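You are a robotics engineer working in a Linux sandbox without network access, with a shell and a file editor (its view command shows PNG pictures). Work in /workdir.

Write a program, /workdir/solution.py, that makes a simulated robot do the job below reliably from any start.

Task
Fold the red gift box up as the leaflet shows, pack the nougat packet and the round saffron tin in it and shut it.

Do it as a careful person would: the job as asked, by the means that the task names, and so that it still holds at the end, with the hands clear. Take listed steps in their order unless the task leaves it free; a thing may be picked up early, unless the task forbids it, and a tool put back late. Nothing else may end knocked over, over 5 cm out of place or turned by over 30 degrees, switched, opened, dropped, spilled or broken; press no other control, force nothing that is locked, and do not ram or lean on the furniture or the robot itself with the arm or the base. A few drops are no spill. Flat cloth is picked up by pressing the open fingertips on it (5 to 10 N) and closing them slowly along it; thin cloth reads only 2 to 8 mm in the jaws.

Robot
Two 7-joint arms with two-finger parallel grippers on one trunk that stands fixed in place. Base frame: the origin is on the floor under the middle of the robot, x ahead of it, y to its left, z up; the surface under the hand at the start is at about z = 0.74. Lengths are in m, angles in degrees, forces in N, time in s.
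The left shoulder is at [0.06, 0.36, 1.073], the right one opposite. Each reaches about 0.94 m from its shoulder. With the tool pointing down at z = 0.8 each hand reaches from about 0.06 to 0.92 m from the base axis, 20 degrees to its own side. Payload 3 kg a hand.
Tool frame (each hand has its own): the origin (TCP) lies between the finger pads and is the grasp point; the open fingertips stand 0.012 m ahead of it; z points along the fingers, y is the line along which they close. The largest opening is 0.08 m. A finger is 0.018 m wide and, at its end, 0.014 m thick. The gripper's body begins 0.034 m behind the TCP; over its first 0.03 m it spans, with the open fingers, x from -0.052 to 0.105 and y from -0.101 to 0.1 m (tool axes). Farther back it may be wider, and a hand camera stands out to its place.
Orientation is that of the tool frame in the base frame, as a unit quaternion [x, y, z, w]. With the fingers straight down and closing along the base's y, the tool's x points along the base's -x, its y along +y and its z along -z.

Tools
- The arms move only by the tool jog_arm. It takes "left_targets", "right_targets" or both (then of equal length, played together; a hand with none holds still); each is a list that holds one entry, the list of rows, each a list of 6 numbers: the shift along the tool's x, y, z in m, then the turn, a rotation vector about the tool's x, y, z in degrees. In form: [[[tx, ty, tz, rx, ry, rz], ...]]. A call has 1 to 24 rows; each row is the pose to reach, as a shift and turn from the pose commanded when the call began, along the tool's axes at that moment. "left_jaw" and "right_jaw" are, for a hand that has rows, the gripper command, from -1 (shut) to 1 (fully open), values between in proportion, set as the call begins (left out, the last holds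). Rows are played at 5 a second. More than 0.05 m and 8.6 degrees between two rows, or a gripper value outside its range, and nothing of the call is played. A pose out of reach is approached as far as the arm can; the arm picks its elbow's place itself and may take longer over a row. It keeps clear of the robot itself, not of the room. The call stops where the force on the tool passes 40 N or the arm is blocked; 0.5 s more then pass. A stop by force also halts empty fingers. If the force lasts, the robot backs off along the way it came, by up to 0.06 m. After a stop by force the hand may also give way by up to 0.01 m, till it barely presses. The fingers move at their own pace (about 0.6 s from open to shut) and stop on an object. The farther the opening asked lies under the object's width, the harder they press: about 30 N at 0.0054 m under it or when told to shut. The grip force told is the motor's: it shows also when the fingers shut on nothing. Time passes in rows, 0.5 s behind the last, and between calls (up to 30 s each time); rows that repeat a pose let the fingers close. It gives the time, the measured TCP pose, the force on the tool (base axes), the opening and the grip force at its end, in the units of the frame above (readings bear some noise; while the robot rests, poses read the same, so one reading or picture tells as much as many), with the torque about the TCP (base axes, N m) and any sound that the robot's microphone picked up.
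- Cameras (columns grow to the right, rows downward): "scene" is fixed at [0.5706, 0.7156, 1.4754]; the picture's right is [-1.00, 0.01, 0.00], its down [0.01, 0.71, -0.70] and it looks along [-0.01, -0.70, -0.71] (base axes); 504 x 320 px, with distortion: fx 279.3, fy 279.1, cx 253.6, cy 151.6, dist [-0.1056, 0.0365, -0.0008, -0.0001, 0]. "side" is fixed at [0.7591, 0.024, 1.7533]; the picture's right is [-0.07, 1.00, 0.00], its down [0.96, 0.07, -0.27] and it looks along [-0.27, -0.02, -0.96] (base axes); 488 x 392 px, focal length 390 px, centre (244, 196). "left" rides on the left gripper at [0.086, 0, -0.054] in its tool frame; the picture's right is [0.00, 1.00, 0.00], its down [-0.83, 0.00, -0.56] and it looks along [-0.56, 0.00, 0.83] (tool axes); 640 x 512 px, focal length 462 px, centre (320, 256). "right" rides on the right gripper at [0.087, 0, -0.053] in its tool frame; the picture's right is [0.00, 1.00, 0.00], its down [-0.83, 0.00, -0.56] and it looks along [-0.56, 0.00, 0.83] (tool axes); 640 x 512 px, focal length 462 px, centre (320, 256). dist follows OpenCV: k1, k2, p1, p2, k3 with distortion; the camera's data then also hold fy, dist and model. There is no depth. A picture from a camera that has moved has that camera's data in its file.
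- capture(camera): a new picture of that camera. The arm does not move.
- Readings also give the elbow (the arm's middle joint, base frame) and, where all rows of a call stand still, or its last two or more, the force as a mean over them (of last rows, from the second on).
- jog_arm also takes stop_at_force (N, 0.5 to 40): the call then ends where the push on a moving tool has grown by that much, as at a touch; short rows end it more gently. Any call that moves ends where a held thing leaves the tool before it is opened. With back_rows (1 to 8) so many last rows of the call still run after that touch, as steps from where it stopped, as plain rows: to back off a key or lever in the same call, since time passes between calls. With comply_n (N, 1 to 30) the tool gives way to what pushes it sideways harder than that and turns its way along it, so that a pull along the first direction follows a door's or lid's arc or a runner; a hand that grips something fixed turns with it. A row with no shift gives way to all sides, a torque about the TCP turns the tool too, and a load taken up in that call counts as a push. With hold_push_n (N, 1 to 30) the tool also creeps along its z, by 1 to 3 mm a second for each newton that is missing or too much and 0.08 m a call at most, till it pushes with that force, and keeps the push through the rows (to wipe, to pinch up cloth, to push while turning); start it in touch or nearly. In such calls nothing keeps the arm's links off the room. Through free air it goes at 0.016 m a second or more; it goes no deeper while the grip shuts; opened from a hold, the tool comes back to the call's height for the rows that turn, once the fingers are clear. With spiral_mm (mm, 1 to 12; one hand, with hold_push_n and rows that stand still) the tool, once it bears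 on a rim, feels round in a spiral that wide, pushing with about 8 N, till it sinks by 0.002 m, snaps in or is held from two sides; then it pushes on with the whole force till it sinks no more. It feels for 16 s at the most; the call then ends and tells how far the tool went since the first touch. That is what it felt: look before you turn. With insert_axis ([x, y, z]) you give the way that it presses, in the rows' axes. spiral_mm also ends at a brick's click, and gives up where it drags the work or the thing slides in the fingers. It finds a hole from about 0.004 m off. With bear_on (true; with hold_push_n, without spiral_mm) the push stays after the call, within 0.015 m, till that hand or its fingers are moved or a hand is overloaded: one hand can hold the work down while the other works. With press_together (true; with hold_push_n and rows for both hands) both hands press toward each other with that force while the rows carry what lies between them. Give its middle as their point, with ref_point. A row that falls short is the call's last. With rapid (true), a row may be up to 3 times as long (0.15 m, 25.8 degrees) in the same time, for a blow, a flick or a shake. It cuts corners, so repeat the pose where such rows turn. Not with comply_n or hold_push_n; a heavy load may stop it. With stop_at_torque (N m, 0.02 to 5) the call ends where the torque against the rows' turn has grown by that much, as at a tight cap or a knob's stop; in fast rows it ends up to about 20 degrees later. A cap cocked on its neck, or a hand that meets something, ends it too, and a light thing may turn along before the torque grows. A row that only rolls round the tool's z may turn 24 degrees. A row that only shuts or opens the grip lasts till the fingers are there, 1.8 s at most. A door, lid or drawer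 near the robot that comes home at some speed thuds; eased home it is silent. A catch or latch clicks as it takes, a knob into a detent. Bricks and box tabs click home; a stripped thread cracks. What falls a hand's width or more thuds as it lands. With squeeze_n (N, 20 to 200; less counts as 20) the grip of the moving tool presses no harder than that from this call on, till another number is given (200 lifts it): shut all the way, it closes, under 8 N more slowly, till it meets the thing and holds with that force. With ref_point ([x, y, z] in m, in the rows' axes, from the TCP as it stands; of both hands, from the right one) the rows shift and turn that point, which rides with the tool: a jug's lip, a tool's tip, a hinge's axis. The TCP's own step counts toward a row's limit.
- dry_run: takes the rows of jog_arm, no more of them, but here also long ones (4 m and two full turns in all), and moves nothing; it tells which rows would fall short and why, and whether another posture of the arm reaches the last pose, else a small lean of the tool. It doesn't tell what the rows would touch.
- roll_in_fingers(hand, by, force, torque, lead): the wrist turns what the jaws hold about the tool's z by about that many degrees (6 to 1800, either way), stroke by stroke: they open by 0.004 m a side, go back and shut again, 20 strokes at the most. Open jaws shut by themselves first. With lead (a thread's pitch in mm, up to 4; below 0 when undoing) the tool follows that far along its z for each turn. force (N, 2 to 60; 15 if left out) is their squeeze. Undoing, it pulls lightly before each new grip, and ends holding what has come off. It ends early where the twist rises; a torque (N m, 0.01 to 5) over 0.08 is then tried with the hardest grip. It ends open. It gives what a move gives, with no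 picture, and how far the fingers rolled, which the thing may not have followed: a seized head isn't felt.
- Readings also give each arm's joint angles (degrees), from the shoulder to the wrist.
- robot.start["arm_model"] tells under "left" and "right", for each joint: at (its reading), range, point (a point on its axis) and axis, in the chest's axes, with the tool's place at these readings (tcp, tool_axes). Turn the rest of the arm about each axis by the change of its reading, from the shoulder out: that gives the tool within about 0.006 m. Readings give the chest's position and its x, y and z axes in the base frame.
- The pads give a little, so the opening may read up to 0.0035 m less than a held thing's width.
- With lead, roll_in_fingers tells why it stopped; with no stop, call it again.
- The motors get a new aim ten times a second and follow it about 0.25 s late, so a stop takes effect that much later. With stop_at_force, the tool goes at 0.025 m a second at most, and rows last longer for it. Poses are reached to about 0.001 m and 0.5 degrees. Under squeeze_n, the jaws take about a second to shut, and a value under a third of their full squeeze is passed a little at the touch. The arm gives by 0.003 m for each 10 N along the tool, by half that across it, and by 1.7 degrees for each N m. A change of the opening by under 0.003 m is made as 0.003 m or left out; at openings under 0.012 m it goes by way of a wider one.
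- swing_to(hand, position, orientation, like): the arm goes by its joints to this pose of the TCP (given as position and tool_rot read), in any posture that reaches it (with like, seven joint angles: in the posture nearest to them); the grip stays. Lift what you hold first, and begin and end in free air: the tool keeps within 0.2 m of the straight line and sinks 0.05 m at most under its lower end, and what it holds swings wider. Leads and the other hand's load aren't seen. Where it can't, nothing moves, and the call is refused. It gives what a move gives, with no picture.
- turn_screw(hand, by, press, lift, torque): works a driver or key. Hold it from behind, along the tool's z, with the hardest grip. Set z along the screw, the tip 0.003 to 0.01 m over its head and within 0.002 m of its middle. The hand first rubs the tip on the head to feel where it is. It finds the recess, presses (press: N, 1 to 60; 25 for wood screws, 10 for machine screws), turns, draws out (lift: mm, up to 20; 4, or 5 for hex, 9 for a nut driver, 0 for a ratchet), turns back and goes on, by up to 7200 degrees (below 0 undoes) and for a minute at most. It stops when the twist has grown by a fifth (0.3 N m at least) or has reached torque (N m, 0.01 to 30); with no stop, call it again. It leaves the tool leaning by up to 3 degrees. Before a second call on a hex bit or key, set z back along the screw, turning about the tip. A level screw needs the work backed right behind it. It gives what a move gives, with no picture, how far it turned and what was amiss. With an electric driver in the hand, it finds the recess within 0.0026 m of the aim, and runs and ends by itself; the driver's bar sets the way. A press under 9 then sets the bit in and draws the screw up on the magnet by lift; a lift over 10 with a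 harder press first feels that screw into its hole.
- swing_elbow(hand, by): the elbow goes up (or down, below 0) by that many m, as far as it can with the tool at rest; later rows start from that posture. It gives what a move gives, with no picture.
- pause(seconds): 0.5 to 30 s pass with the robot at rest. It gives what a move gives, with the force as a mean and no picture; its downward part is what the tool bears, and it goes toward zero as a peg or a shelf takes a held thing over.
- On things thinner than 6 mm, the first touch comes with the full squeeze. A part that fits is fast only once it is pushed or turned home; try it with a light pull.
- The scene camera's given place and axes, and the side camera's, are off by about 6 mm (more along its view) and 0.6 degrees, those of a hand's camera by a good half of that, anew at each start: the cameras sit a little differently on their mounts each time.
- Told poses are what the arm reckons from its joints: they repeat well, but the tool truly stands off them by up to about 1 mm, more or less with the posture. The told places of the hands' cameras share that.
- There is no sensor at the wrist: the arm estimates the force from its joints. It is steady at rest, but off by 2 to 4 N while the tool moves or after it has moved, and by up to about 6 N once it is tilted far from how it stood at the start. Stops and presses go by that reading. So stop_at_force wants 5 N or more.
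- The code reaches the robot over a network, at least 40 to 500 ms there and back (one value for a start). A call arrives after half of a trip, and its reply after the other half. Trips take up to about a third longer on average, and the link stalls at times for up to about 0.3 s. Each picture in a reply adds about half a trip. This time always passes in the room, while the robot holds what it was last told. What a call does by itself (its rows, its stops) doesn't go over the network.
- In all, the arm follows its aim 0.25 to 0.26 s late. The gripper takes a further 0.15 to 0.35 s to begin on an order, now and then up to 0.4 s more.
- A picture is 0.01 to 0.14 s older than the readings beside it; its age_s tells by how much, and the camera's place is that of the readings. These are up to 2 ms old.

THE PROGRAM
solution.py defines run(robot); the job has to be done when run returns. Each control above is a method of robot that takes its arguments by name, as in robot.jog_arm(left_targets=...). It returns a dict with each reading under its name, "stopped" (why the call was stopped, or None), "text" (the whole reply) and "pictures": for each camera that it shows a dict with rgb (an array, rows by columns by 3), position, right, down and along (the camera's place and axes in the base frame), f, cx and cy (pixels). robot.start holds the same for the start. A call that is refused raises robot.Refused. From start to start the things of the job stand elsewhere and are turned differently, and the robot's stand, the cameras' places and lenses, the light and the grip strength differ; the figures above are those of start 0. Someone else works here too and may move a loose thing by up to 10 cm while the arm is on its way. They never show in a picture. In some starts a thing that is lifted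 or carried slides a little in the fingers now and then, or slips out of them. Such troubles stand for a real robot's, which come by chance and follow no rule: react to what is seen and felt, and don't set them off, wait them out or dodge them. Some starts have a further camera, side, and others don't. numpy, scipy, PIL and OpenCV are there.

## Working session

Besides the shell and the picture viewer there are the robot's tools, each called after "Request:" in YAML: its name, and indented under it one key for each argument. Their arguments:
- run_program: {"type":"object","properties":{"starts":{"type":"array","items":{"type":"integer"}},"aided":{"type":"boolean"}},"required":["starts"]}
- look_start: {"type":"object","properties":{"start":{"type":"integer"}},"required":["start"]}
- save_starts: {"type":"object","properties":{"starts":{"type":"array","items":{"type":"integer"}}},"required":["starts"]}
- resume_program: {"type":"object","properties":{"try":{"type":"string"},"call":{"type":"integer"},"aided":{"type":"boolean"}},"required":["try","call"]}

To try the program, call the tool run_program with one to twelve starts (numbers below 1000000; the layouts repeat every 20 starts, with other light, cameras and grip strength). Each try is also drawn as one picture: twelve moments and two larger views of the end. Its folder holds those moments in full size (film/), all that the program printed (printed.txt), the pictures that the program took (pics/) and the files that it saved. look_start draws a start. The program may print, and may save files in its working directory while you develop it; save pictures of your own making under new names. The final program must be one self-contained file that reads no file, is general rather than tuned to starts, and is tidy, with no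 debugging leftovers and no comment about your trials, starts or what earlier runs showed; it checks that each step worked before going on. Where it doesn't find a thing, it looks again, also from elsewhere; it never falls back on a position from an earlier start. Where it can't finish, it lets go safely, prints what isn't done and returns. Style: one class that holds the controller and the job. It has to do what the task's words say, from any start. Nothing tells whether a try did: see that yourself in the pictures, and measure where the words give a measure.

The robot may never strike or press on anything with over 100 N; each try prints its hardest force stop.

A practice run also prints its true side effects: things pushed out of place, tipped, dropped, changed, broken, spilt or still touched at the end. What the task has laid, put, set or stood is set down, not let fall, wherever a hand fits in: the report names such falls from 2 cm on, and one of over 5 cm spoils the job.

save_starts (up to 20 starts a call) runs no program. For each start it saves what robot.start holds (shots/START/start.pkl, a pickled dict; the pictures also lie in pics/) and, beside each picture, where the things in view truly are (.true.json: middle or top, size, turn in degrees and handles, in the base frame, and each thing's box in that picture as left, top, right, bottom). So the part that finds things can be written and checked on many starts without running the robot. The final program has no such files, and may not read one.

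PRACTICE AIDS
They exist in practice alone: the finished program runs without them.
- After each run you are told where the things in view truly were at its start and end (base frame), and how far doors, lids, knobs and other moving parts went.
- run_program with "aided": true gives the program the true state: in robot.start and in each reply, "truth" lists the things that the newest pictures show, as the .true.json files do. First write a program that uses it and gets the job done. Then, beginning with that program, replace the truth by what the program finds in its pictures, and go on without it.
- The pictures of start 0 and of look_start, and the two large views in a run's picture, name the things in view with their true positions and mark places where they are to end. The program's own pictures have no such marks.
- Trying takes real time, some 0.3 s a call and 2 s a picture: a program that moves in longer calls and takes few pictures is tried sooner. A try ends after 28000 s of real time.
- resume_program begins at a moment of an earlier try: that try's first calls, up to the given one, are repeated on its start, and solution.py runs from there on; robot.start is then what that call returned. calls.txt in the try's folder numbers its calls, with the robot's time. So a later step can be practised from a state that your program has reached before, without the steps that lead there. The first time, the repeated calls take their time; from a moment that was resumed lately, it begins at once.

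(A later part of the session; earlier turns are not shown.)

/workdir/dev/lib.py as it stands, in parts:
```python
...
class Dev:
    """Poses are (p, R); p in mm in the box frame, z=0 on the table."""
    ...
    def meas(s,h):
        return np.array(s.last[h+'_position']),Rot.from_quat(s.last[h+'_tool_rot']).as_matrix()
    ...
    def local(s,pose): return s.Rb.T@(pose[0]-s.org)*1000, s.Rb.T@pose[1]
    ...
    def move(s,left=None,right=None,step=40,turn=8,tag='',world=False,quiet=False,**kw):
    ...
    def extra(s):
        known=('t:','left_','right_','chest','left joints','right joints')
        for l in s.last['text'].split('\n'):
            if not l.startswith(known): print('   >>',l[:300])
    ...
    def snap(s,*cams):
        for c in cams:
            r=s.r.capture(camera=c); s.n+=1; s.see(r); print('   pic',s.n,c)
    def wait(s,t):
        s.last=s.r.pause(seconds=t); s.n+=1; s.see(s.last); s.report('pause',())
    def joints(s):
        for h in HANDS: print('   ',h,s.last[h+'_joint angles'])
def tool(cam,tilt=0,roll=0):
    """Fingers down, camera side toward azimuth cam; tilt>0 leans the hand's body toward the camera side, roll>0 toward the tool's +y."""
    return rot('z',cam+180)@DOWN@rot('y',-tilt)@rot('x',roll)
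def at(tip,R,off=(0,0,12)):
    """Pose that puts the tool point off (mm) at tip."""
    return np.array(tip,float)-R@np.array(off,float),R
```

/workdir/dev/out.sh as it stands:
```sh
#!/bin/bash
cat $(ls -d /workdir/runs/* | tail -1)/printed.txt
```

Request:
run_program:
  starts: [6]
  aided: true

```text
start 6: the program ran to its end; ended at 20 s after 14 calls; force stops 0; side effects: gift box is still touched; picture: runs/005_start6/film.png
truly, at the start (base frame, m): red gift box middle [0.495, 0.1, 0.741], turned -81.0 degrees; nougat packet middle [0.489, -0.337, 0.759], turned -150.0 degrees; red gift box inside top [0.499, 0.101, 0.742], turned -81.0 degrees; round saffron tin middle [0.435, -0.257, 0.758], turned -138.0 degrees; red gift box left lid wing middle [0.65, 0.228, 0.741], turned to 0.0 degrees (shut 90.0, open 0.0); red gift box lid middle [0.665, 0.128, 0.741], turned to -0.0 degrees (shut 90.0, open 0.0); red gift box back wall middle [0.581, 0.114, 0.741], turned to -0.0 degrees (shut 90.0, open 0.0); red gift box left back ear middle [0.561, 0.221, 0.741], turned to 0.0 degrees (shut 90.0, open 0.0); gift board middle [0.464, -0.3, 0.744], turned -146.0 degrees; red gift box tuck flap middle [0.747, 0.142, 0.741], turned to -0.0 degrees (shut 90.0, open 0.0); red gift box right lid wing middle [0.683, 0.029, 0.741], turned to 0.0 degrees (shut 90.0, open 0.0); red gift box left outer wall middle [0.476, 0.215, 0.741], turned to -0.0 degrees (shut 90.0, open 0.0); red gift box right back ear middle [0.597, 0.007, 0.741], turned to 0.0 degrees (shut 90.0, open 0.0); red gift box left wall top middle [0.47, 0.248, 0.741], turned to 0.0 degrees (shut 90.0, open 0.0); gift box leaflet middle [0.913, 0.098, 0.873], turned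 -77.0 degrees; red gift box left inner wall middle [0.465, 0.281, 0.741], turned to 0.0 degrees (shut 90.0, open 0.0)
truly, at the end (base frame, m): red gift box middle [0.495, 0.1, 0.741], turned -81.0 degrees; nougat packet middle [0.489, -0.337, 0.759], turned -150.0 degrees; red gift box inside top [0.499, 0.101, 0.742], turned -81.0 degrees; round saffron tin middle [0.435, -0.257, 0.758], turned -138.0 degrees; red gift box front wall middle [0.41, 0.087, 0.741], turned to 0.7 degrees (shut 90.0, open 0.0); red gift box back wall middle [0.581, 0.114, 0.741], turned to 0.0 degrees (shut 90.0, open 0.0); red gift box right front ear middle [0.428, -0.02, 0.741], turned to 0.0 degrees (shut 90.0, open 0.0); red gift box left front ear middle [0.394, 0.194, 0.741], turned to 0.0 degrees (shut 90.0, open 0.0); red gift box right back ear middle [0.597, 0.007, 0.741], turned to 0.0 degrees (shut 90.0, open 0.0); red gift box left back ear middle [0.562, 0.221, 0.741], turned to 0.0 degrees (shut 90.0, open 0.0); red gift box right outer wall middle [0.514, -0.015, 0.741], turned to 0.0 degrees (shut 90.0, open 0.0); red gift box left outer wall middle [0.477, 0.216, 0.741], turned to 0.0 degrees (shut 90.0, open 0.0); red gift box lid middle [0.666, 0.128, 0.741], turned to -0.0 degrees (shut 90.0, open 0.0); red gift box right wall top middle [0.519, -0.048, 0.741], turned to 0.0 degrees (shut 90.0, open 0.0); red gift box left wall top middle [0.471, 0.249, 0.741], turned to 0.0 degrees (shut 90.0, open 0.0); red gift box right lid wing middle [0.683, 0.029, 0.741], turned to 0.0 degrees (shut 90.0, open 0.0)
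truly, parts that move: red gift box left lid wing turns from 90 (shut) to 0 (open) degrees: 0 at the start, 0 to 0 on the way, 0 at the end; red gift box lid turns from 90 (shut) to 0 (open) degrees: -0 at the start, -0 to -0 on the way, -0 at the end; red gift box back wall turns from 90 (shut) to 0 (open) degrees: -0 at the start, -0 to -0 on the way, 0 at the end; red gift box left back ear turns from 90 (shut) to 0 (open) degrees: 0 at the start, 0 to 0 on the way, 0 at the end; red gift box tuck flap turns from 90 (shut) to 0 (open) degrees: -0 at the start, -0 to -0 on the way, -0 at the end; red gift box right lid wing turns from 90 (shut) to 0 (open) degrees: 0 at the start, 0 to 0 on the way, 0 at the end; red gift box left outer wall turns from 90 (shut) to 0 (open) degrees: -0 at the start, -0 to -0 on the way, 0 at the end; red gift box right back ear turns from 90 (shut) to 0 (open) degrees: 0 at the start, 0 to 0 on the way, 0 at the end
#3 7s hold | r p[ 0.1 37.5 16.8] e[0.1 2.9 6.3] a0.4 F[ 3.5 -0.2 11.2] w0.0
      box [0. 0. 1.] yaw+0 tilt0 
#5 10s l touch | l p[   0.  -130.8   12.2] e[ 0.  -0.8  1.2] a0.2 F[-0.9 -3.3 12.2] w80.0
      box [0. 0. 1.] yaw+0 tilt0 
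   pic 6 left
#8 13s press | l p[   0.1 -126.1   12.2] e[ 0.1 -3.1  0.3] a0.2 F[  1.2 -10.3   3.8] w80.0
      box [0. 1. 1.] yaw+0 tilt0 
#9 15s lift | l p[   0.  -120.6   35.5] e[ 0.  -0.6  0.4] a0.3 F[-2.8 -0.7 -0.3] w80.0
      box [0. 0. 1.] yaw+0 tilt0 F=1 
#10 17s in | l p[   0.4 -108.8   28.6] e[ 0.4 -0.   0. ] a0.1 F[-2.3 -1.7  0.3] w80.0
      box [0. 0. 1.] yaw+0 tilt0 F=1 
#11 18s a45 | l p[   0.4 -102.4   37.7] e[ 0.4 -0.8 -0.2] a0.1 F[-2.9 -1.1  2. ] w80.0
      box [0. 0. 1.] yaw+0 tilt0 F=1 
#12 20s a60 | l p[  0.1 -92.9  44.8] e[ 0.1 -0.6 -0.3] a0.1 F[-2.7 -1.4  1.5] w80.0
      box [0. 0. 1.] yaw+0 tilt0 F=1 
   pic 13 left
   pic 14 side
```

```bash
cd /workdir; cat > solution.py <<'E'
import sys; sys.path.insert(0,'/workdir')
from dev.lib import *
def run(robot):
    d=Dev(robot)
    Rl=tool(-90); Rr=tool(-90,-35)
    d.move(left=[at((-40,-140,200),Rl)],right=[at((200,40,250),tool(-90))],right_jaw=-1,quiet=True)
    d.move(right=[at((0,40,150),Rr),at((0,35,20),Rr)],quiet=True)
    d.move(right=[at((0,35,-9),Rr,(-9,0,12))],step=5,tag='hold')
    d.move(left=[at((0,-130,20),Rl)],quiet=True)
    d.snap('left')
    def trial(name,R,off,x,r,jaw):
        d.move(left=[at((x,-124,15),R,off)],left_jaw=jaw,quiet=True)
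        d.move(left=[at((x,-124,-1),R,off)],step=5,quiet=True)
        p,Rm=d.local(d.meas('left')); z=(p+Rm@off)[2]
        def edge(a,r): return at((x,-56-r*np.cos(np.radians(a)),z-.3+r*np.sin(np.radians(a))),R,off)
        d.move(left=[edge(0,64)],quiet=True)
        d.move(left=[edge(0,r)],step=2,quiet=True)
        print(name,'z0 %.1f'%z)
        for a in(0,2,4,6,8,10,13,16,20,25,30):
            d.move(left=[edge(a,r)]*3,quiet=True)
            p,Rm=d.local(d.meas('left')); q=p+Rm@off; F=d.now['red gift box front wall']['now']
            print('  a%d tip %s F=%.1f force %s'%(a,q[1:]-(0,z),F,d.Rb.T@d.last['left_force']))
            if F<a-5: break
        return F>20
    if trial('side 54',Rl,np.array((-9,0,12.)),0,54,1): return
    if trial('side closed 54',Rl,np.array((-9,0,12.)),-40,54,-1): return
    if trial('side tilt-10 54',tool(-90,-10),np.array((-9,0,12.)),-40,54,-1): return
    print(d.last['text'])
E
```

```text
(no output)
```

Request:
run_program:
  starts: [6]
  aided: true

```text
start 6: the program ran to its end; ended at 43 s after 32 calls; force stops 1, the hardest at 40 N; side effects: gift box is still touched; picture: runs/006_start6/film.png
truly, at the start (base frame, m): red gift box middle [0.495, 0.1, 0.741], turned -81.0 degrees; nougat packet middle [0.489, -0.337, 0.759], turned -150.0 degrees; red gift box inside top [0.499, 0.101, 0.742], turned -81.0 degrees; round saffron tin middle [0.435, -0.257, 0.758], turned -138.0 degrees; red gift box left lid wing middle [0.65, 0.228, 0.741], turned to 0.0 degrees (shut 90.0, open 0.0); red gift box lid middle [0.665, 0.128, 0.741], turned to -0.0 degrees (shut 90.0, open 0.0); red gift box back wall middle [0.581, 0.114, 0.741], turned to -0.0 degrees (shut 90.0, open 0.0);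 red gift box left back ear middle [0.561, 0.221, 0.741], turned to 0.0 degrees (shut 90.0, open 0.0); gift board middle [0.464, -0.3, 0.744], turned -146.0 degrees; red gift box tuck flap middle [0.747, 0.142, 0.741], turned to -0.0 degrees (shut 90.0, open 0.0); red gift box right lid wing middle [0.683, 0.029, 0.741], turned to 0.0 degrees (shut 90.0, open 0.0); red gift box left outer wall middle [0.476, 0.215, 0.741], turned to -0.0 degrees (shut 90.0, open 0.0); red gift box right back ear middle [0.597, 0.007, 0.741], turned to 0.0 degrees (shut 90.0, open 0.0); red gift box left wall top middle [0.47, 0.248, 0.741], turned to 0.0 degrees (shut 90.0, open 0.0); gift box leaflet middle [0.913, 0.098, 0.873], turned -77.0 degrees; red gift box left inner wall middle [0.465, 0.281, 0.741], turned to 0.0 degrees (shut 90.0, open 0.0)
truly, at the end (base frame, m): red gift box middle [0.503, 0.102, 0.741], turned -82.0 degrees; red gift box inside top [0.507, 0.102, 0.742], turned -82.0 degrees; round saffron tin middle [0.435, -0.257, 0.758], turned -138.0 degrees; red gift box front wall middle [0.417, 0.089, 0.741], turned to 0.1 degrees (shut 90.0, open 0.0); red gift box back wall middle [0.589, 0.114, 0.741], turned to -0.0 degrees (shut 90.0, open 0.0); red gift box left front ear middle [0.403, 0.197, 0.741], turned to 0.0 degrees (shut 90.0, open 0.0); red gift box right back ear middle [0.603, 0.007, 0.741], turned to 0.0 degrees (shut 90.0, open 0.0); red gift box left back ear middle [0.572, 0.221, 0.741], turned to 0.0 degrees (shut 90.0, open 0.0); red gift box right outer wall middle [0.52, -0.014, 0.741], turned to -0.0 degrees (shut 90.0, open 0.0); red gift box left outer wall middle [0.486, 0.218, 0.741], turned to -0.0 degrees (shut 90.0, open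 0.0); red gift box lid middle [0.674, 0.127, 0.741], turned to 0.0 degrees (shut 90.0, open 0.0); red gift box right front ear middle [0.434, -0.018, 0.741], turned to 0.0 degrees (shut 90.0, open 0.0); red gift box right wall top middle [0.524, -0.047, 0.741], turned to 0.0 degrees (shut 90.0, open 0.0); red gift box left wall top middle [0.481, 0.251, 0.741], turned to 0.0 degrees (shut 90.0, open 0.0); red gift box right lid wing middle [0.69, 0.027, 0.741], turned to 0.0 degrees (shut 90.0, open 0.0); red gift box left lid wing middle [0.66, 0.227, 0.741], turned to 0.0 degrees (shut 90.0, open 0.0)
truly, parts that move: red gift box left lid wing turns from 90 (shut) to 0 (open) degrees: 0 at the start, 0 to 0 on the way, 0 at the end; red gift box lid turns from 90 (shut) to 0 (open) degrees: -0 at the start, -0 to -0 on the way, 0 at the end; red gift box back wall turns from 90 (shut) to 0 (open) degrees: -0 at the start, -0 to -0 on the way, -0 at the end; red gift box left back ear turns from 90 (shut) to 0 (open) degrees: 0 at the start, 0 to 0 on the way, 0 at the end; red gift box tuck flap turns from 90 (shut) to 0 (open) degrees: -0 at the start, -0 to -0 on the way, -0 at the end; red gift box right lid wing turns from 90 (shut) to 0 (open) degrees: 0 at the start, 0 to 0 on the way, 0 at the end; red gift box left outer wall turns from 90 (shut) to 0 (open) degrees: -0 at the start, -0 to -0 on the way, -0 at the end; red gift box right back ear turns from 90 (shut) to 0 (open) degrees: 0 at the start, 0 to 0 on the way, 0 at the end
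#3 7s hold | r p[ 0.6 38.5 16.7] e[ 0.6  4.  10.7] a0.4 F[ 6.5  0.2 19.4] w0.0
      box [0. 0. 1.] yaw+0 tilt0 
   pic 5 left
side 54 z0 0.1
  a0 tip [-115.1    0.1] F=0.0 force [ -0.4 -13.6   5. ]
  a2 tip [-115.     0.4] F=0.2 force [ -0.1 -11.7   2.4]
  a4 tip [-114.9    2.5] F=2.1 force [ -1.2 -12.    1.6]
  a6 tip [-114.6    4.8] F=4.0 force [ -0.9 -10.9   2.5]
  a8 tip [-114.5    7. ] F=5.3 force [  0.4 -13.8   1.5]
  a10 tip [-109.3    9.3] F=0.5 force [1.3 0.2 1. ]
side closed 54 z0 0.3
  a0 tip [-114.8    0.1] F=-0.0 force [ -0.5 -12.3   3.5]
  a2 tip [-114.4    0.9] F=0.8 force [  0.7 -10.9   0.1]
  a4 tip [-114.4    2.6] F=2.7 force [  0.5 -11.9   1.3]
  a6 tip [-114.1    4.2] F=4.1 force [  1.3 -11.5   2. ]
  a8 tip [-110.     7.7] F=0.6 force [0.  1.5 1.8]
#26 36s  | l p[ -40.2 -131.8   13.5] e[-0.2 -1.1  1.1] a0.3 F[ 0.2 -0.4  0.2] w0.0
      box [-1.  3.  1.] yaw+0 tilt0 F=1 
   STOP stopped in row 4 (left hand): the force on the tool passed its limit at 40 N (the readings are from after the stop); the commanded pose is now the measured one
   >> stops so far: 1, the hardest at 40 N
   >> stops so far: 1, the hardest at 40 N
side tilt-10 54 z0 0.1
   >> stops so far: 1, the hardest at 40 N
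  a0 tip [-109.8    0. ] F=-0.0 force [ 3.5 -0.5 -0.4]
   >> stops so far: 1, the hardest at 40 N
  a2 tip [-109.9    1. ] F=0.1 force [1.3 0.5 0.9]
   >> stops so far: 1, the hardest at 40 N
  a4 tip [-110.     3.8] F=0.1 force [ 1.2 -0.6  0.6]
   >> stops so far: 1, the hardest at 40 N
  a6 tip [-110.     5.5] F=0.1 force [ 0.1 -0.4  1.1]
t: 42.9
left_position: [0.3735, 0.1209, 0.759]
left_tool_rot: [-0.076, 0.993, -0.005, -0.087]
left_force: [-0.4, -0.2, 1.1]
left_mean force: [-0.38, -0.49, 1.16]
left_moment: [-0.03, -0.02, -0.07]
left_grip_width: 0.0
left_grasp_force: 0.1
left_joint angles: [6.2, 23.1, 24.7, 149.7, -11.4, 17.4, 49.7]
left_elbow: [0.248, 0.3054, 1.3339]
right_position: [0.535, 0.1063, 0.7573]
right_tool_rot: [-0.073, 0.953, -0.021, -0.295]
right_force: [-0.1, -2.5, -2.2]
right_mean force: [0.02, -2.45, -2.25]
right_moment: [0.29, 0.3, -0.08]
right_grip_width: 0.0
right_grasp_force: 20.9
right_joint angles: [29.2, 68.6, 18.0, 57.2, 0.7, 85.2, 31.6]
right_elbow: [0.3289, -0.1801, 1.1149]
left joints allow a turn about the tool's z of: [300.0, -120.0]
chest position: [0.0002, 0.0002, 1.0731]
chest axes: [[1.0, 0.0, 0.0], [0.0, 1.0, 0.0], [0.0, 0.0, 1.0]]
stops so far: 1, the hardest at 40 N
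```

```bash
cd /workdir; sed -i "s/known=('t:','left_','right_','chest','left joints','right joints')/known=('t:','left_','right_','chest','left joints','right joints','stops so far')/" dev/lib.py; cat > solution.py <<'E'
import sys; sys.path.insert(0,'/workdir')
from dev.lib import *
def run(robot):
    d=Dev(robot)
    Rl=tool(-90); Rr=tool(-90,-40)
    d.move(left=[at((-40,-140,200),Rl)],right=[at((200,40,250),tool(-90))],right_jaw=-1,quiet=True)
    d.move(right=[at((0,40,150),Rr),at((0,45,8),Rr,(-9,0,12))],quiet=True)
    d.move(right=[at((0,45,-8),Rr,(-9,0,12))],step=2,tag='hold')
    d.move(left=[at((0,-130,20),Rl)],quiet=True)
    d.snap('left')
    def trial(name,R,off,x,r,jaw,angles):
        off=np.array(off,float)
        d.move(left=[at((x,-124,15),R,off)],left_jaw=jaw,quiet=True)
        d.move(left=[at((x,-124,4),R,off)],quiet=True)
        d.move(left=[at((x,-124,-1),R,off)],step=1.5,quiet=True)
        p,Rm=d.local(d.meas('left')); z=(p+Rm@off)[2]
        def edge(a,r): return at((x,-56-r*np.cos(np.radians(a)),z-.3+r*np.sin(np.radians(a))),R,off)
        d.move(left=[edge(0,64)],quiet=True)
        d.move(left=[edge(0,r)],step=2,quiet=True)
        print(name,'z0 %.1f'%z)
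        for A in angles:
            d.move(left=[edge(a,r) for a in A],quiet=True)
            p,Rm=d.local(d.meas('left')); q=p+Rm@off; F=d.now['red gift box front wall']['now']
            print('  a%d tip %s F=%.1f force %s'%(A[-1],q[1:]-(0,z),F,d.Rb.T@d.last['left_force']))
            if F<A[-1]-8: break
        return F>20
    if trial('fast',Rl,(-9,0,12.),0,54,1,[[5,15],[30]]): return
    if trial('fast',Rl,(-9,0,12.),0,54,1,[[10,25,40]]): return
    d.move(left=[at((-40,-140,100),Rl),at((-40,-140,100),tool(180))],quiet=True)
    R=tool(180,0,1.8); print(R)
    if trial('pad',R,(0,-40 if R[1,1]>0 else 40,12.),-40,54,1,[[a] for a in(2,4,6,8,10,14,20,30)]): return
E
```

```text
(no output)
```

Request:
run_program:
  starts: [6]
  aided: true

```text
start 6: the program ran to its end; ended at 37 s after 28 calls; force stops 0; side effects: gift box is still touched; picture: runs/007_start6/film.png
truly, at the start (base frame, m): red gift box middle [0.495, 0.1, 0.741], turned -81.0 degrees; nougat packet middle [0.489, -0.337, 0.759], turned -150.0 degrees; red gift box inside top [0.499, 0.101, 0.742], turned -81.0 degrees; round saffron tin middle [0.435, -0.257, 0.758], turned -138.0 degrees; red gift box left lid wing middle [0.65, 0.228, 0.741], turned to 0.0 degrees (shut 90.0, open 0.0); red gift box lid middle [0.665, 0.128, 0.741], turned to -0.0 degrees (shut 90.0, open 0.0); red gift box back wall middle [0.581, 0.114, 0.741], turned to -0.0 degrees (shut 90.0, open 0.0); red gift box left back ear middle [0.561, 0.221, 0.741], turned to 0.0 degrees (shut 90.0, open 0.0); gift board middle [0.464, -0.3, 0.744], turned -146.0 degrees; red gift box tuck flap middle [0.747, 0.142, 0.741], turned to -0.0 degrees (shut 90.0, open 0.0); red gift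 box right lid wing middle [0.683, 0.029, 0.741], turned to 0.0 degrees (shut 90.0, open 0.0); red gift box left outer wall middle [0.476, 0.215, 0.741], turned to -0.0 degrees (shut 90.0, open 0.0); red gift box right back ear middle [0.597, 0.007, 0.741], turned to 0.0 degrees (shut 90.0, open 0.0); red gift box left wall top middle [0.47, 0.248, 0.741], turned to 0.0 degrees (shut 90.0, open 0.0); gift box leaflet middle [0.913, 0.098, 0.873], turned -77.0 degrees; red gift box left inner wall middle [0.465, 0.281, 0.741], turned to 0.0 degrees (shut 90.0, open 0.0)
truly, at the end (base frame, m): red gift box middle [0.498, 0.101, 0.741], turned -81.0 degrees; red gift box inside top [0.502, 0.101, 0.742], turned -81.0 degrees; round saffron tin middle [0.435, -0.257, 0.758], turned -138.0 degrees; red gift box back wall middle [0.584, 0.114, 0.741], turned to 0.0 degrees (shut 90.0, open 0.0); red gift box front wall middle [0.413, 0.087, 0.741], turned to 0.4 degrees (shut 90.0, open 0.0); red gift box left front ear middle [0.397, 0.194, 0.741], turned to 0.0 degrees (shut 90.0, open 0.0); red gift box left outer wall middle [0.48, 0.216, 0.741], turned to 0.0 degrees (shut 90.0, open 0.0); red gift box right back ear middle [0.599, 0.007, 0.741], turned to 0.0 degrees (shut 90.0, open 0.0); red gift box left back ear middle [0.566, 0.221, 0.741], turned to 0.0 degrees (shut 90.0, open 0.0); red gift box right outer wall middle [0.516, -0.015, 0.741], turned to 0.0 degrees (shut 90.0, open 0.0); red gift box lid middle [0.669, 0.127, 0.741], turned to -0.0 degrees (shut 90.0, open 0.0); red gift box left wall top middle [0.475, 0.249, 0.741], turned to -0.0 degrees (shut 90.0, open 0.0); red gift box right front ear middle [0.43, -0.019, 0.741], turned to 0.0 degrees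 (shut 90.0, open 0.0); red gift box right wall top middle [0.521, -0.048, 0.741], turned to -0.0 degrees (shut 90.0, open 0.0); red gift box left inner wall middle [0.47, 0.282, 0.741], turned to -0.0 degrees (shut 90.0, open 0.0); red gift box right lid wing middle [0.686, 0.028, 0.741], turned to 0.0 degrees (shut 90.0, open 0.0)
truly, parts that move: red gift box left lid wing turns from 90 (shut) to 0 (open) degrees: 0 at the start, 0 to 0 on the way, 0 at the end; red gift box lid turns from 90 (shut) to 0 (open) degrees: -0 at the start, -0 to -0 on the way, -0 at the end; red gift box back wall turns from 90 (shut) to 0 (open) degrees: -0 at the start, -0 to -0 on the way, 0 at the end; red gift box left back ear turns from 90 (shut) to 0 (open) degrees: 0 at the start, 0 to 0 on the way, 0 at the end; red gift box tuck flap turns from 90 (shut) to 0 (open) degrees: -0 at the start, -0 to -0 on the way, -0 at the end; red gift box right lid wing turns from 90 (shut) to 0 (open) degrees: 0 at the start, 0 to 0 on the way, 0 at the end; red gift box left outer wall turns from 90 (shut) to 0 (open) degrees: -0 at the start, -0 to -0 on the way, 0 at the end; red gift box right back ear turns from 90 (shut) to 0 (open) degrees: 0 at the start, 0 to 0 on the way, 0 at the end
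#3 7s hold | r p[-0.  46.6 16.9] e[-0.   0.8  9.9] a0.3 F[ 7.2 -5.9 19. ] w0.0
      box [0. 0. 1.] yaw+0 tilt0 
   pic 5 left
fast z0 0.3
  a15 tip [-108.7   13.7] F=0.6 force [-0.4  0.1  1.9]
fast z0 0.2
  a40 tip [-97.7  34.2] F=0.5 force [-0.4  1.   0.2]
[[-1.  0. -0.]
 [ 0.  1. -0.]
 [ 0. -0. -1.]]
pad z0 3.3
  a2 tip [-111.     1.1] F=0.4 force [ 0.3 -3.4  1.7]
  a4 tip [-111.     2.4] F=0.4 force [-1.9 -0.4  1.2]
  a6 tip [-110.8    4.6] F=0.4 force [-3.2 -2.6  0.6]
  a8 tip [-110.     6.6] F=0.4 force [-2.4 -1.  -0.3]
  a10 tip [-109.8    7.9] F=0.4 force [-1.4 -1.4  0.3]
```

```bash
cd /workdir; cat > solution.py <<'E'
import sys; sys.path.insert(0,'/workdir')
from dev.lib import *
def run(robot):
    d=Dev(robot)
    Rl=tool(180); Rr=tool(-90,-40)
    d.move(left=[at((-40,-140,200),Rl)],right=[at((200,40,250),tool(-90))],right_jaw=-1,quiet=True)
    d.move(right=[at((20,40,150),Rr),at((20,45,8),Rr,(-9,0,12))],quiet=True)
    d.move(right=[at((20,45,-8),Rr,(-9,0,12))],step=2,tag='hold')
    d.snap('side')
    def trial(name,R,off,x,r,jaw,angles):
        off=np.array(off,float)
        y0=(d.Rb.T@(d.now['red gift box']['centre']-d.org)*1000)[1]
        d.move(left=[at((x,y0-124,30),R,off)],left_jaw=jaw,quiet=True)
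        d.move(left=[at((x,y0-124,4),R,off)],quiet=True)
        d.move(left=[at((x,y0-124,-1),R,off)],step=1.5,quiet=True)
        p,Rm=d.local(d.meas('left')); z=(p+Rm@off)[2]
        def edge(a,r): return at((x,y0-56-r*np.cos(np.radians(a)),z-.3+r*np.sin(np.radians(a))),R,off)
        d.move(left=[edge(0,64)],quiet=True)
        d.move(left=[edge(0,r)],step=2,quiet=True)
        print(name,'z0 %.1f'%z,y0)
        for A in angles:
            d.move(left=[edge(a,r) for a in A],quiet=True)
            p,Rm=d.local(d.meas('left')); q=p+Rm@off; F=d.now['red gift box front wall']['now']
            print('  a%d tip %s F=%.1f force %s'%(A[-1],q[1:]-(y0,z),F,d.Rb.T@d.last['left_force']))
            if F<A[-1]-6: break
        return F>20
    A=[[a] for a in(3,6,9,12,16,20,30)]
    if trial('pad',tool(180,0,-2),(0,-40,12.),-50,56,1,A): return d.snap('left')
    if trial('outer',tool(180,0,0),(0,14,12.),-50,55,-1,A): return d.snap('left')
    if trial('outer+5',tool(180,0,5),(0,14,12.),-50,55,-1,A): return d.snap('left')
    if trial('corner',tool(225,0,0),(-9,14,12.),-50,53,-1,A): return d.snap('left')
E
```

```text
(no output)
```

Request:
run_program:
  starts: [6]
  aided: true

```text
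start 6: the program ran to its end; ended at 30 s after 25 calls; force stops 0; side effects: gift box is still touched; gift box front is still touched; picture: runs/008_start6/film.png
truly, at the start (base frame, m): red gift box middle [0.495, 0.1, 0.741], turned -81.0 degrees; nougat packet middle [0.489, -0.337, 0.759], turned -150.0 degrees; red gift box inside top [0.499, 0.101, 0.742], turned -81.0 degrees; round saffron tin middle [0.435, -0.257, 0.758], turned -138.0 degrees; red gift box left lid wing middle [0.65, 0.228, 0.741], turned to 0.0 degrees (shut 90.0, open 0.0); red gift box lid middle [0.665, 0.128, 0.741], turned to -0.0 degrees (shut 90.0, open 0.0); red gift box back wall middle [0.581, 0.114, 0.741], turned to -0.0 degrees (shut 90.0, open 0.0); red gift box left back ear middle [0.561, 0.221, 0.741], turned to 0.0 degrees (shut 90.0, open 0.0); gift board middle [0.464, -0.3, 0.744], turned -146.0 degrees; red gift box tuck flap middle [0.747, 0.142, 0.741], turned to -0.0 degrees (shut 90.0, open 0.0); red gift box right lid wing middle [0.683, 0.029, 0.741], turned to 0.0 degrees (shut 90.0, open 0.0); red gift box left outer wall middle [0.476, 0.215, 0.741], turned to -0.0 degrees (shut 90.0, open 0.0); red gift box right back ear middle [0.597, 0.007, 0.741], turned to 0.0 degrees (shut 90.0, open 0.0); red gift box left wall top middle [0.47, 0.248, 0.741], turned to 0.0 degrees (shut 90.0, open 0.0); gift box leaflet middle [0.913, 0.098, 0.873], turned -77.0 degrees; red gift box left inner wall middle [0.465, 0.281, 0.741], turned to 0.0 degrees (shut 90.0, open 0.0)
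truly, at the end (base frame, m): red gift box middle [0.5, 0.103, 0.741], turned -82.0 degrees; nougat packet middle [0.489, -0.337, 0.759], turned -150.0 degrees; red gift box inside top [0.504, 0.103, 0.742], turned -82.0 degrees; round saffron tin middle [0.435, -0.257, 0.758], turned -138.0 degrees; red gift box back wall middle [0.586, 0.114, 0.741], turned to 0.0 degrees (shut 90.0, open 0.0); red gift box front wall middle [0.417, 0.091, 0.754], turned to 26.0 degrees (shut 90.0, open 0.0); red gift box left front ear middle [0.404, 0.199, 0.754], turned to 0.0 degrees (shut 90.0, open 0.0); red gift box right back ear middle [0.599, 0.007, 0.741], turned to 0.0 degrees (shut 90.0, open 0.0); red gift box right outer wall middle [0.516, -0.013, 0.741], turned to 0.0 degrees (shut 90.0, open 0.0); red gift box lid middle [0.671, 0.126, 0.741], turned to -0.0 degrees (shut 90.0, open 0.0); red gift box left back ear middle [0.57, 0.221, 0.741], turned to 0.0 degrees (shut 90.0, open 0.0); red gift box right wall top middle [0.52, -0.046, 0.741], turned to -0.0 degrees (shut 90.0, open 0.0); red gift box left outer wall middle [0.484, 0.219, 0.741], turned to 0.0 degrees (shut 90.0, open 0.0); red gift box right lid wing middle [0.686, 0.026, 0.741], turned to 0.0 degrees (shut 90.0, open 0.0); red gift box right front ear middle [0.433, -0.016, 0.754], turned to 0.0 degrees (shut 90.0, open 0.0); red gift box left wall top middle [0.479, 0.252, 0.741], turned to 0.0 degrees (shut 90.0, open 0.0)
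truly, parts that move: red gift box left lid wing turns from 90 (shut) to 0 (open) degrees: 0 at the start, 0 to 0 on the way, 0 at the end; red gift box lid turns from 90 (shut) to 0 (open) degrees: -0 at the start, -0 to -0 on the way, -0 at the end; red gift box back wall turns from 90 (shut) to 0 (open) degrees: -0 at the start, -0 to -0 on the way, 0 at the end; red gift box left back ear turns from 90 (shut) to 0 (open) degrees: 0 at the start, 0 to 0 on the way, 0 at the end; red gift box tuck flap turns from 90 (shut) to 0 (open) degrees: -0 at the start, -0 to -0 on the way, -0 at the end; red gift box right lid wing turns from 90 (shut) to 0 (open) degrees: 0 at the start, 0 to 0 on the way, 0 at the end; red gift box left outer wall turns from 90 (shut) to 0 (open) degrees: -0 at the start, -0 to -0 on the way, 0 at the end; red gift box right back ear turns from 90 (shut) to 0 (open) degrees: 0 at the start, 0 to 0 on the way, 0 at the end
#3 8s hold | r p[19.6 47.1 16.6] e[-0.4  1.3  9.6] a0.3 F[ 6.3 -7.9 20.1] w0.0
      box [-1.  1.  1.] yaw+0 tilt0 
   pic 4 side
pad z0 0.5 1.1441228056353696
  a3 tip [-115.4    1.9] F=1.8 force [-1.5 -7.6  1.1]
  a6 tip [-111.5    5.5] F=0.9 force [ 0.1 -0.4  0.3]
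  a9 tip [-112.2    8.5] F=0.9 force [ 0.5 -1.5  1.6]
outer z0 0.3 3.2759339518658757
  a3 tip [-114.2    2.3] F=2.5 force [-3.6 -7.7  0.7]
  a6 tip [-114.1    4.5] F=4.5 force [-2.8 -6.4  2.1]
  a9 tip [-113.3    7.4] F=7.1 force [-1.8 -5.8  3. ]
  a12 tip [-112.8   10.3] F=9.7 force [-1.5 -5.2  0.2]
  a16 tip [-112.1   13.7] F=13.4 force [-1.4 -5.   0.5]
  a20 tip [-110.8   17.1] F=16.5 force [-3.1 -5.8 -1.1]
  a30 tip [-107.5   26.2] F=25.5 force [-1.7 -5.4  2.6]
   pic 25 left
```

```bash
cd /workdir; cat > solution.py <<'E'
import sys; sys.path.insert(0,'/workdir')
from dev.lib import *
def run(robot):
    d=Dev(robot)
    Rl=tool(180); Rr=tool(-90,-40)
    d.move(left=[at((-40,-180,200),Rl)],right=[at((200,40,250),tool(-90))],right_jaw=-1,quiet=True)
    d.move(right=[at((20,40,150),Rr),at((20,45,8),Rr,(-9,0,12))],quiet=True)
    d.move(right=[at((20,45,-5),Rr,(-9,0,12))],step=2,tag='hold')
    d.snap('side')
    R=tool(180,0,2); off=np.array((0,54,12.)); x=-40
    y0=(d.Rb.T@(d.now['red gift box']['centre']-d.org)*1000)[1]
    d.move(left=[at((x,y0-124,30),R,off),at((x,y0-124,4),R,off)],quiet=True)
    d.move(left=[at((x,y0-124,-1),R,off)],step=1.5,quiet=True)
    p,Rm=d.local(d.meas('left')); z=(p+Rm@off)[2]; print(z)
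    def edge(a,r,roll=2): return at((x,y0-56-r*np.cos(np.radians(a)),z-.3+r*np.sin(np.radians(a))),tool(180,0,roll),off)
    d.move(left=[edge(0,64),edge(0,57)],step=2,tag='press')
    d.move(left=[edge(a,57) for a in(3,6,10,15,20,25,30)],tag='lift')
    d.move(left=[edge(a,r,ro) for a,r,ro in((35,56,0),(40,55,-3),(45,53,-6),(50,50,-10),(55,47,-15),(60,45,-20))],tag='lift')
    for top in(60,90,110,130,150):
        d.move(left=[edge(a,45,-20-max(0,a-90)*.8) for a in range(50,top+1,10)],tag='to %d'%top)
        d.move(left=[edge(a,45,-20-max(0,a-90)*.8) for a in range(top,29,-10)],tag='back')
        d.wait(3)
    d.snap('side','scene')
    d.wait(20)
E
```

```text
(no output)
```

Request:
run_program:
  starts: [6]
  aided: true

```text
start 6: the program ran to its end; ended at 74 s after 27 calls; force stops 8, the hardest at 57 N; side effects: gift box is still touched; picture: runs/009_start6/film.png
truly, at the start (base frame, m): red gift box middle [0.495, 0.1, 0.741], turned -81.0 degrees; nougat packet middle [0.489, -0.337, 0.759], turned -150.0 degrees; red gift box inside top [0.499, 0.101, 0.742], turned -81.0 degrees; round saffron tin middle [0.435, -0.257, 0.758], turned -138.0 degrees; red gift box left lid wing middle [0.65, 0.228, 0.741], turned to 0.0 degrees (shut 90.0, open 0.0); red gift box lid middle [0.665, 0.128, 0.741], turned to -0.0 degrees (shut 90.0, open 0.0); red gift box back wall middle [0.581, 0.114, 0.741], turned to -0.0 degrees (shut 90.0, open 0.0); red gift box left back ear middle [0.561, 0.221, 0.741], turned to 0.0 degrees (shut 90.0, open 0.0); gift board middle [0.464, -0.3, 0.744], turned -146.0 degrees; red gift box tuck flap middle [0.747, 0.142, 0.741], turned to -0.0 degrees (shut 90.0, open 0.0); red gift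 box right lid wing middle [0.683, 0.029, 0.741], turned to 0.0 degrees (shut 90.0, open 0.0); red gift box left outer wall middle [0.476, 0.215, 0.741], turned to -0.0 degrees (shut 90.0, open 0.0); red gift box right back ear middle [0.597, 0.007, 0.741], turned to 0.0 degrees (shut 90.0, open 0.0); red gift box left wall top middle [0.47, 0.248, 0.741], turned to 0.0 degrees (shut 90.0, open 0.0); gift box leaflet middle [0.913, 0.098, 0.873], turned -77.0 degrees; red gift box left inner wall middle [0.465, 0.281, 0.741], turned to 0.0 degrees (shut 90.0, open 0.0)
truly, at the end (base frame, m): red gift box middle [0.507, 0.105, 0.741], turned -82.0 degrees; nougat packet middle [0.489, -0.337, 0.759], turned -150.0 degrees; red gift box inside top [0.511, 0.106, 0.742], turned -82.0 degrees; round saffron tin middle [0.435, -0.257, 0.758], turned -138.0 degrees; red gift box front wall middle [0.422, 0.093, 0.748], turned to 13.5 degrees (shut 90.0, open 0.0); red gift box back wall middle [0.594, 0.117, 0.741], turned to -0.0 degrees (shut 90.0, open 0.0); red gift box left front ear middle [0.409, 0.201, 0.748], turned to 0.0 degrees (shut 90.0, open 0.0); red gift box right back ear middle [0.607, 0.01, 0.741], turned to 0.0 degrees (shut 90.0, open 0.0); red gift box right outer wall middle [0.523, -0.011, 0.741], turned to -0.0 degrees (shut 90.0, open 0.0); red gift box right wall top middle [0.528, -0.044, 0.741], turned to 0.0 degrees (shut 90.0, open 0.0); red gift box lid middle [0.679, 0.129, 0.741], turned to 0.0 degrees (shut 90.0, open 0.0); red gift box left back ear middle [0.577, 0.224, 0.741], turned to 0.1 degrees (shut 90.0, open 0.0); red gift box left outer wall middle [0.491, 0.221, 0.741], turned to -0.0 degrees (shut 90.0, open 0.0); red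 gift box right front ear middle [0.438, -0.014, 0.748], turned to 0.0 degrees (shut 90.0, open 0.0); red gift box right lid wing middle [0.694, 0.029, 0.741], turned to 0.0 degrees (shut 90.0, open 0.0); red gift box right inner wall middle [0.532, -0.076, 0.741], turned to -0.0 degrees (shut 90.0, open 0.0)
truly, parts that move: red gift box left lid wing turns from 90 (shut) to 0 (open) degrees: 0 at the start, 0 to 0 on the way, 0 at the end; red gift box lid turns from 90 (shut) to 0 (open) degrees: -0 at the start, -0 to -0 on the way, 0 at the end; red gift box back wall turns from 90 (shut) to 0 (open) degrees: -0 at the start, -0 to -0 on the way, -0 at the end; red gift box left back ear turns from 90 (shut) to 0 (open) degrees: 0 at the start, 0 to 0.1 on the way, 0.1 at the end; red gift box tuck flap turns from 90 (shut) to 0 (open) degrees: -0 at the start, -0 to -0 on the way, -0 at the end; red gift box right lid wing turns from 90 (shut) to 0 (open) degrees: 0 at the start, 0 to 0 on the way, 0 at the end; red gift box left outer wall turns from 90 (shut) to 0 (open) degrees: -0 at the start, -0 to -0 on the way, -0 at the end; red gift box right back ear turns from 90 (shut) to 0 (open) degrees: 0 at the start, 0 to 0 on the way, 0 at the end
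.9  0.7 -0.5] a0.8 F[-2.  -1.2  2.3] w73.9
      box [ 1. 10.  1.] yaw-1 tilt0 F=14 
#14 27s back | l p[ -40.5 -139.    29.3] e[-0.5 10.8 14.2] a0.6 F[-0.3 -2.   1.8] w73.9
      box [-0. 10.  1.] yaw-1 tilt0 F=14 
   STOP stopped in row 7 (left hand): the force on the tool passed its limit at 55 N (the readings are from after the stop); the commanded pose is now the measured one
#15 31s pause
      box [-0. 10.  1.] yaw-1 tilt0 F=14 
#16 33s to 110 | l p[ -41.6 -105.2   31.2] e[ -1.6 -13.8  11.1] a11.5 F[-0.7 -1.3  1. ] w67.8
      box [-0. 10.  1.] yaw-1 tilt0 F=14 
   STOP stopped in row 7 (left hand): the force on the tool passed its limit at 40 N (the readings are from after the stop); the commanded pose is now the measured one
#17 34s back | l p[ -39.3 -103.2   33.9] e[ 0.7 46.6 18.8] a8.1 F[-0.7 -1.1  0.5] w68.0
      box [-0. 10.  1.] yaw-1 tilt0 F=14 
   STOP stopped in row 2 (left hand): the force on the tool passed its limit at 57 N (the readings are from after the stop); the commanded pose is now the measured one
#18 38s pause
      box [-0. 10.  1.] yaw-1 tilt0 F=14 
#19 41s to 130 | l p[ -40.3 -105.3   31.5] e[ -0.3 -35.5  32.4] a27.4 F[-2.8 -1.7  2.4] w68.0
      box [-1. 11.  1.] yaw-1 tilt0 F=14 
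   STOP stopped in row 9 (left hand): the force on the tool passed its limit at 40 N (the readings are from after the stop); the commanded pose is now the measured one
#20 42s back | l p[ -39.1 -103.    32.7] e[ 0.9 46.9 17.6] a6.7 F[-1.   0.5  6.1] w67.6
      box [-1. 11.  1.] yaw-1 tilt0 F=14 
   STOP stopped in row 2 (left hand): the force on the tool passed its limit at 46 N (the readings are from after the stop); the commanded pose is now the measured one
#21 45s pause
      box [-1. 11.  1.] yaw-1 tilt0 F=14 
#22 48s to 150 | l p[ -40.4 -105.3   31.4] e[ -0.4 -56.9  54.6] a43.6 F[-3.  -0.   1.3] w68.0
      box [-3. 13.  1.] yaw-1 tilt0 F=14 
   STOP stopped in row 7 (left hand): the force on the tool passed its limit at 40 N (the readings are from after the stop); the commanded pose is now the measured one
#23 49s back | l p[ -40.1 -104.    32.1] e[-0.1 45.8 17. ] a5.1 F[-1.  -1.4  0.6] w68.0
      box [-3. 13.  1.] yaw-1 tilt0 F=14 
   STOP stopped in row 2 (left hand): the force on the tool passed its limit at 40 N (the readings are from after the stop); the commanded pose is now the measured one
#24 53s pause
      box [-3. 13.  1.] yaw-1 tilt0 F=14 
   pic 25 side
   pic 26 scene
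#27 74s pause
      box [-3. 13.  1.] yaw-1 tilt0 F=14
```

```bash
cd /workdir; dev/out.sh | head -24
```

```text
#3 8s hold | r p[20.1 46.5 16.7] e[0.1 0.7 6.7] a0.3 F[ 5.7 -5.1 14.2] w0.0
      box [0. 0. 1.] yaw+0 tilt0 
   pic 4 side
0.13806615358934593
#7 13s press | l p[ -40.3 -169.2   14. ] e[-0.3 -2.6  0.3] a0.1 F[-0.6 -6.8  2.5] w78.8
      box [-1.  2.  1.] yaw+0 tilt0 
#8 15s lift | l p[ -41.  -161.2   41.7] e[-1.  -2.3 -0.5] a0.4 F[-0.7 -5.7  1.2] w79.0
      box [-1.  3.  1.] yaw+0 tilt0 F=26 
#9 17s lift | l p[ -40.  -133.1   31.5] e[-0.   0.3 -0.1] a0.4 F[-3.  -2.6  0.6] w80.0
      box [0. 9. 1.] yaw-1 tilt0 F=14 
#10 18s to 60 | l p[ -39.8 -133.7   31.9] e[ 0.2 -0.4  0.3] a0.3 F[-1.3 -2.2  0.3] w80.0
      box [0. 9. 1.] yaw-1 tilt0 F=14 
#11 20s back | l p[ -38.8 -140.8   29.5] e[ 1.2  9.1 14.4] a1.1 F[-0.4 -1.5  1.9] w80.0
      box [0. 9. 1.] yaw-1 tilt0 F=14 
   STOP stopped in row 4 (left hand): the force on the tool passed its limit at 52 N (the readings are from after the stop); the commanded pose is now the measured one
#12 23s pause
      box [0. 9. 1.] yaw-1 tilt0 F=14 
#13 25s to 90 | l p[ -40.9 -110.2   37.1] e[-0.9  0.7 -0.5] a0.8 F[-2.  -1.2  2.3] w73.9
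      box [ 1. 10.  1.] yaw-1 tilt0 F=14 
#14 27s back | l p[ -40.5 -139.    29.3] e[-0.5 10.8 14.2] a0.6 F[-0.3 -2.   1.8] w73.9
      box [-0. 10.  1.] yaw-1 tilt0 F=14 
   STOP stopped in row 7 (left hand): the force on the tool passed its limit at 55 N (the readings are from after the stop); the commanded pose is now the measured one
#15 31s pause
      box [-0. 10.  1.] yaw-1 tilt0 F=14 
```

```bash
cd /workdir; cat >> dev/lib.py <<'E'
def hull(w=80):
    """Corner points of fingers, body and camera, tool frame, mm."""
    P=[(x,s*y,z) for s in(-1,1) for x in(-9,9) for y,z in((w/2,12),(w/2+14,12),(w/2+26,-34))]
    P+=[(x,y,z) for x,z in((-20,-34),(20,-34),(-32,-55),(32,-55),(-32,-100),(32,-100)) for y in(-101,101)]
    P+=[(x,y,z) for x,z in((68,-66),(104,-42),(116,-61)) for y in(-22,22)]
    return np.array(P,float)
_move=Dev.move
def checked(s,left=None,right=None,**kw):
    if not kw.get('world'):
        for h,v in(('left',left),('right',right)):
            w=kw.get(h+'_jaw'); w=s.last[h+'_grip_width']*1000 if w is None else (w+1)*40
            for p,R in v or []:
                z=(hull(w)@R.T+p)[:,2]
                if z[:12].min()<-10 or z[12:].min()<3: print('!!! LOW',h,p,z[:12].min(),z[12:].min()); raise SystemExit
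    return _move(s,left=left,right=right,**kw)
Dev.move=checked
E
cat > solution.py <<'E'
import sys; sys.path.insert(0,'/workdir')
from dev.lib import *
def run(robot):
    d=Dev(robot)
    Rl=tool(180); Rr=tool(90,20)
    d.move(left=[at((-40,-180,200),Rl)],right=[at((300,0,250),tool(0))],right_jaw=-1,quiet=True)
    d.move(right=[at((200,40,200),tool(90)),at((0,45,150),Rr),at((0,45,8),Rr,(9,0,12))],quiet=True)
    d.move(right=[at((0,45,-5),Rr,(9,0,12))],step=2,tag='hold'); d.joints()
    d.snap('side')
    R=tool(180,0,2); off=np.array((0,54,12.)); x=-40
    y0=(d.Rb.T@(d.now['red gift box']['centre']-d.org)*1000)[1]
    d.move(left=[at((x,y0-124,30),R,off),at((x,y0-124,4),R,off)],quiet=True)
    d.move(left=[at((x,y0-124,-1),R,off)],step=1.5,quiet=True)
    p,Rm=d.local(d.meas('left')); z=(p+Rm@off)[2]; print(z)
    def edge(a,r,roll=2): return at((x,y0-56-r*np.cos(np.radians(a)),z-.3+r*np.sin(np.radians(a))),tool(180,0,roll),off)
    d.move(left=[edge(0,64),edge(0,57)],step=2,tag='press')
    d.move(left=[edge(a,57) for a in(3,6,10,15,20,25,30)],tag='lift')
    d.move(left=[edge(a,57) for a in range(35,51,5)],tag='lift')
    d.move(left=[edge(a,57) for a in range(55,71,5)],tag='lift')
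    d.move(left=[edge(70,75)],tag='off')
    Rp=tool(-90)
    def face(a,r): return at((0,y0-56-r*np.cos(np.radians(a))-np.sin(np.radians(a)),1+r*np.sin(np.radians(a))-np.cos(np.radians(a))),Rp,(-9,0,12))
    d.move(left=[at((0,-130,80),Rp),at((0,-130,25),Rp)],tag='turn')
    for top in(90,110,130,150):
        d.move(left=[at((0,-100,30),Rp,(-9,0,12))]+[face(a,45) for a in range(70,top+1,10)],tag='to %d'%top)
        d.move(left=[face(a,45) for a in range(top,69,-10)]+[at((0,-125,30),Rp,(-9,0,12))],tag='back')
        d.wait(3)
    d.snap('side','scene')
    d.wait(20)
E
```

```text
(no output)
```

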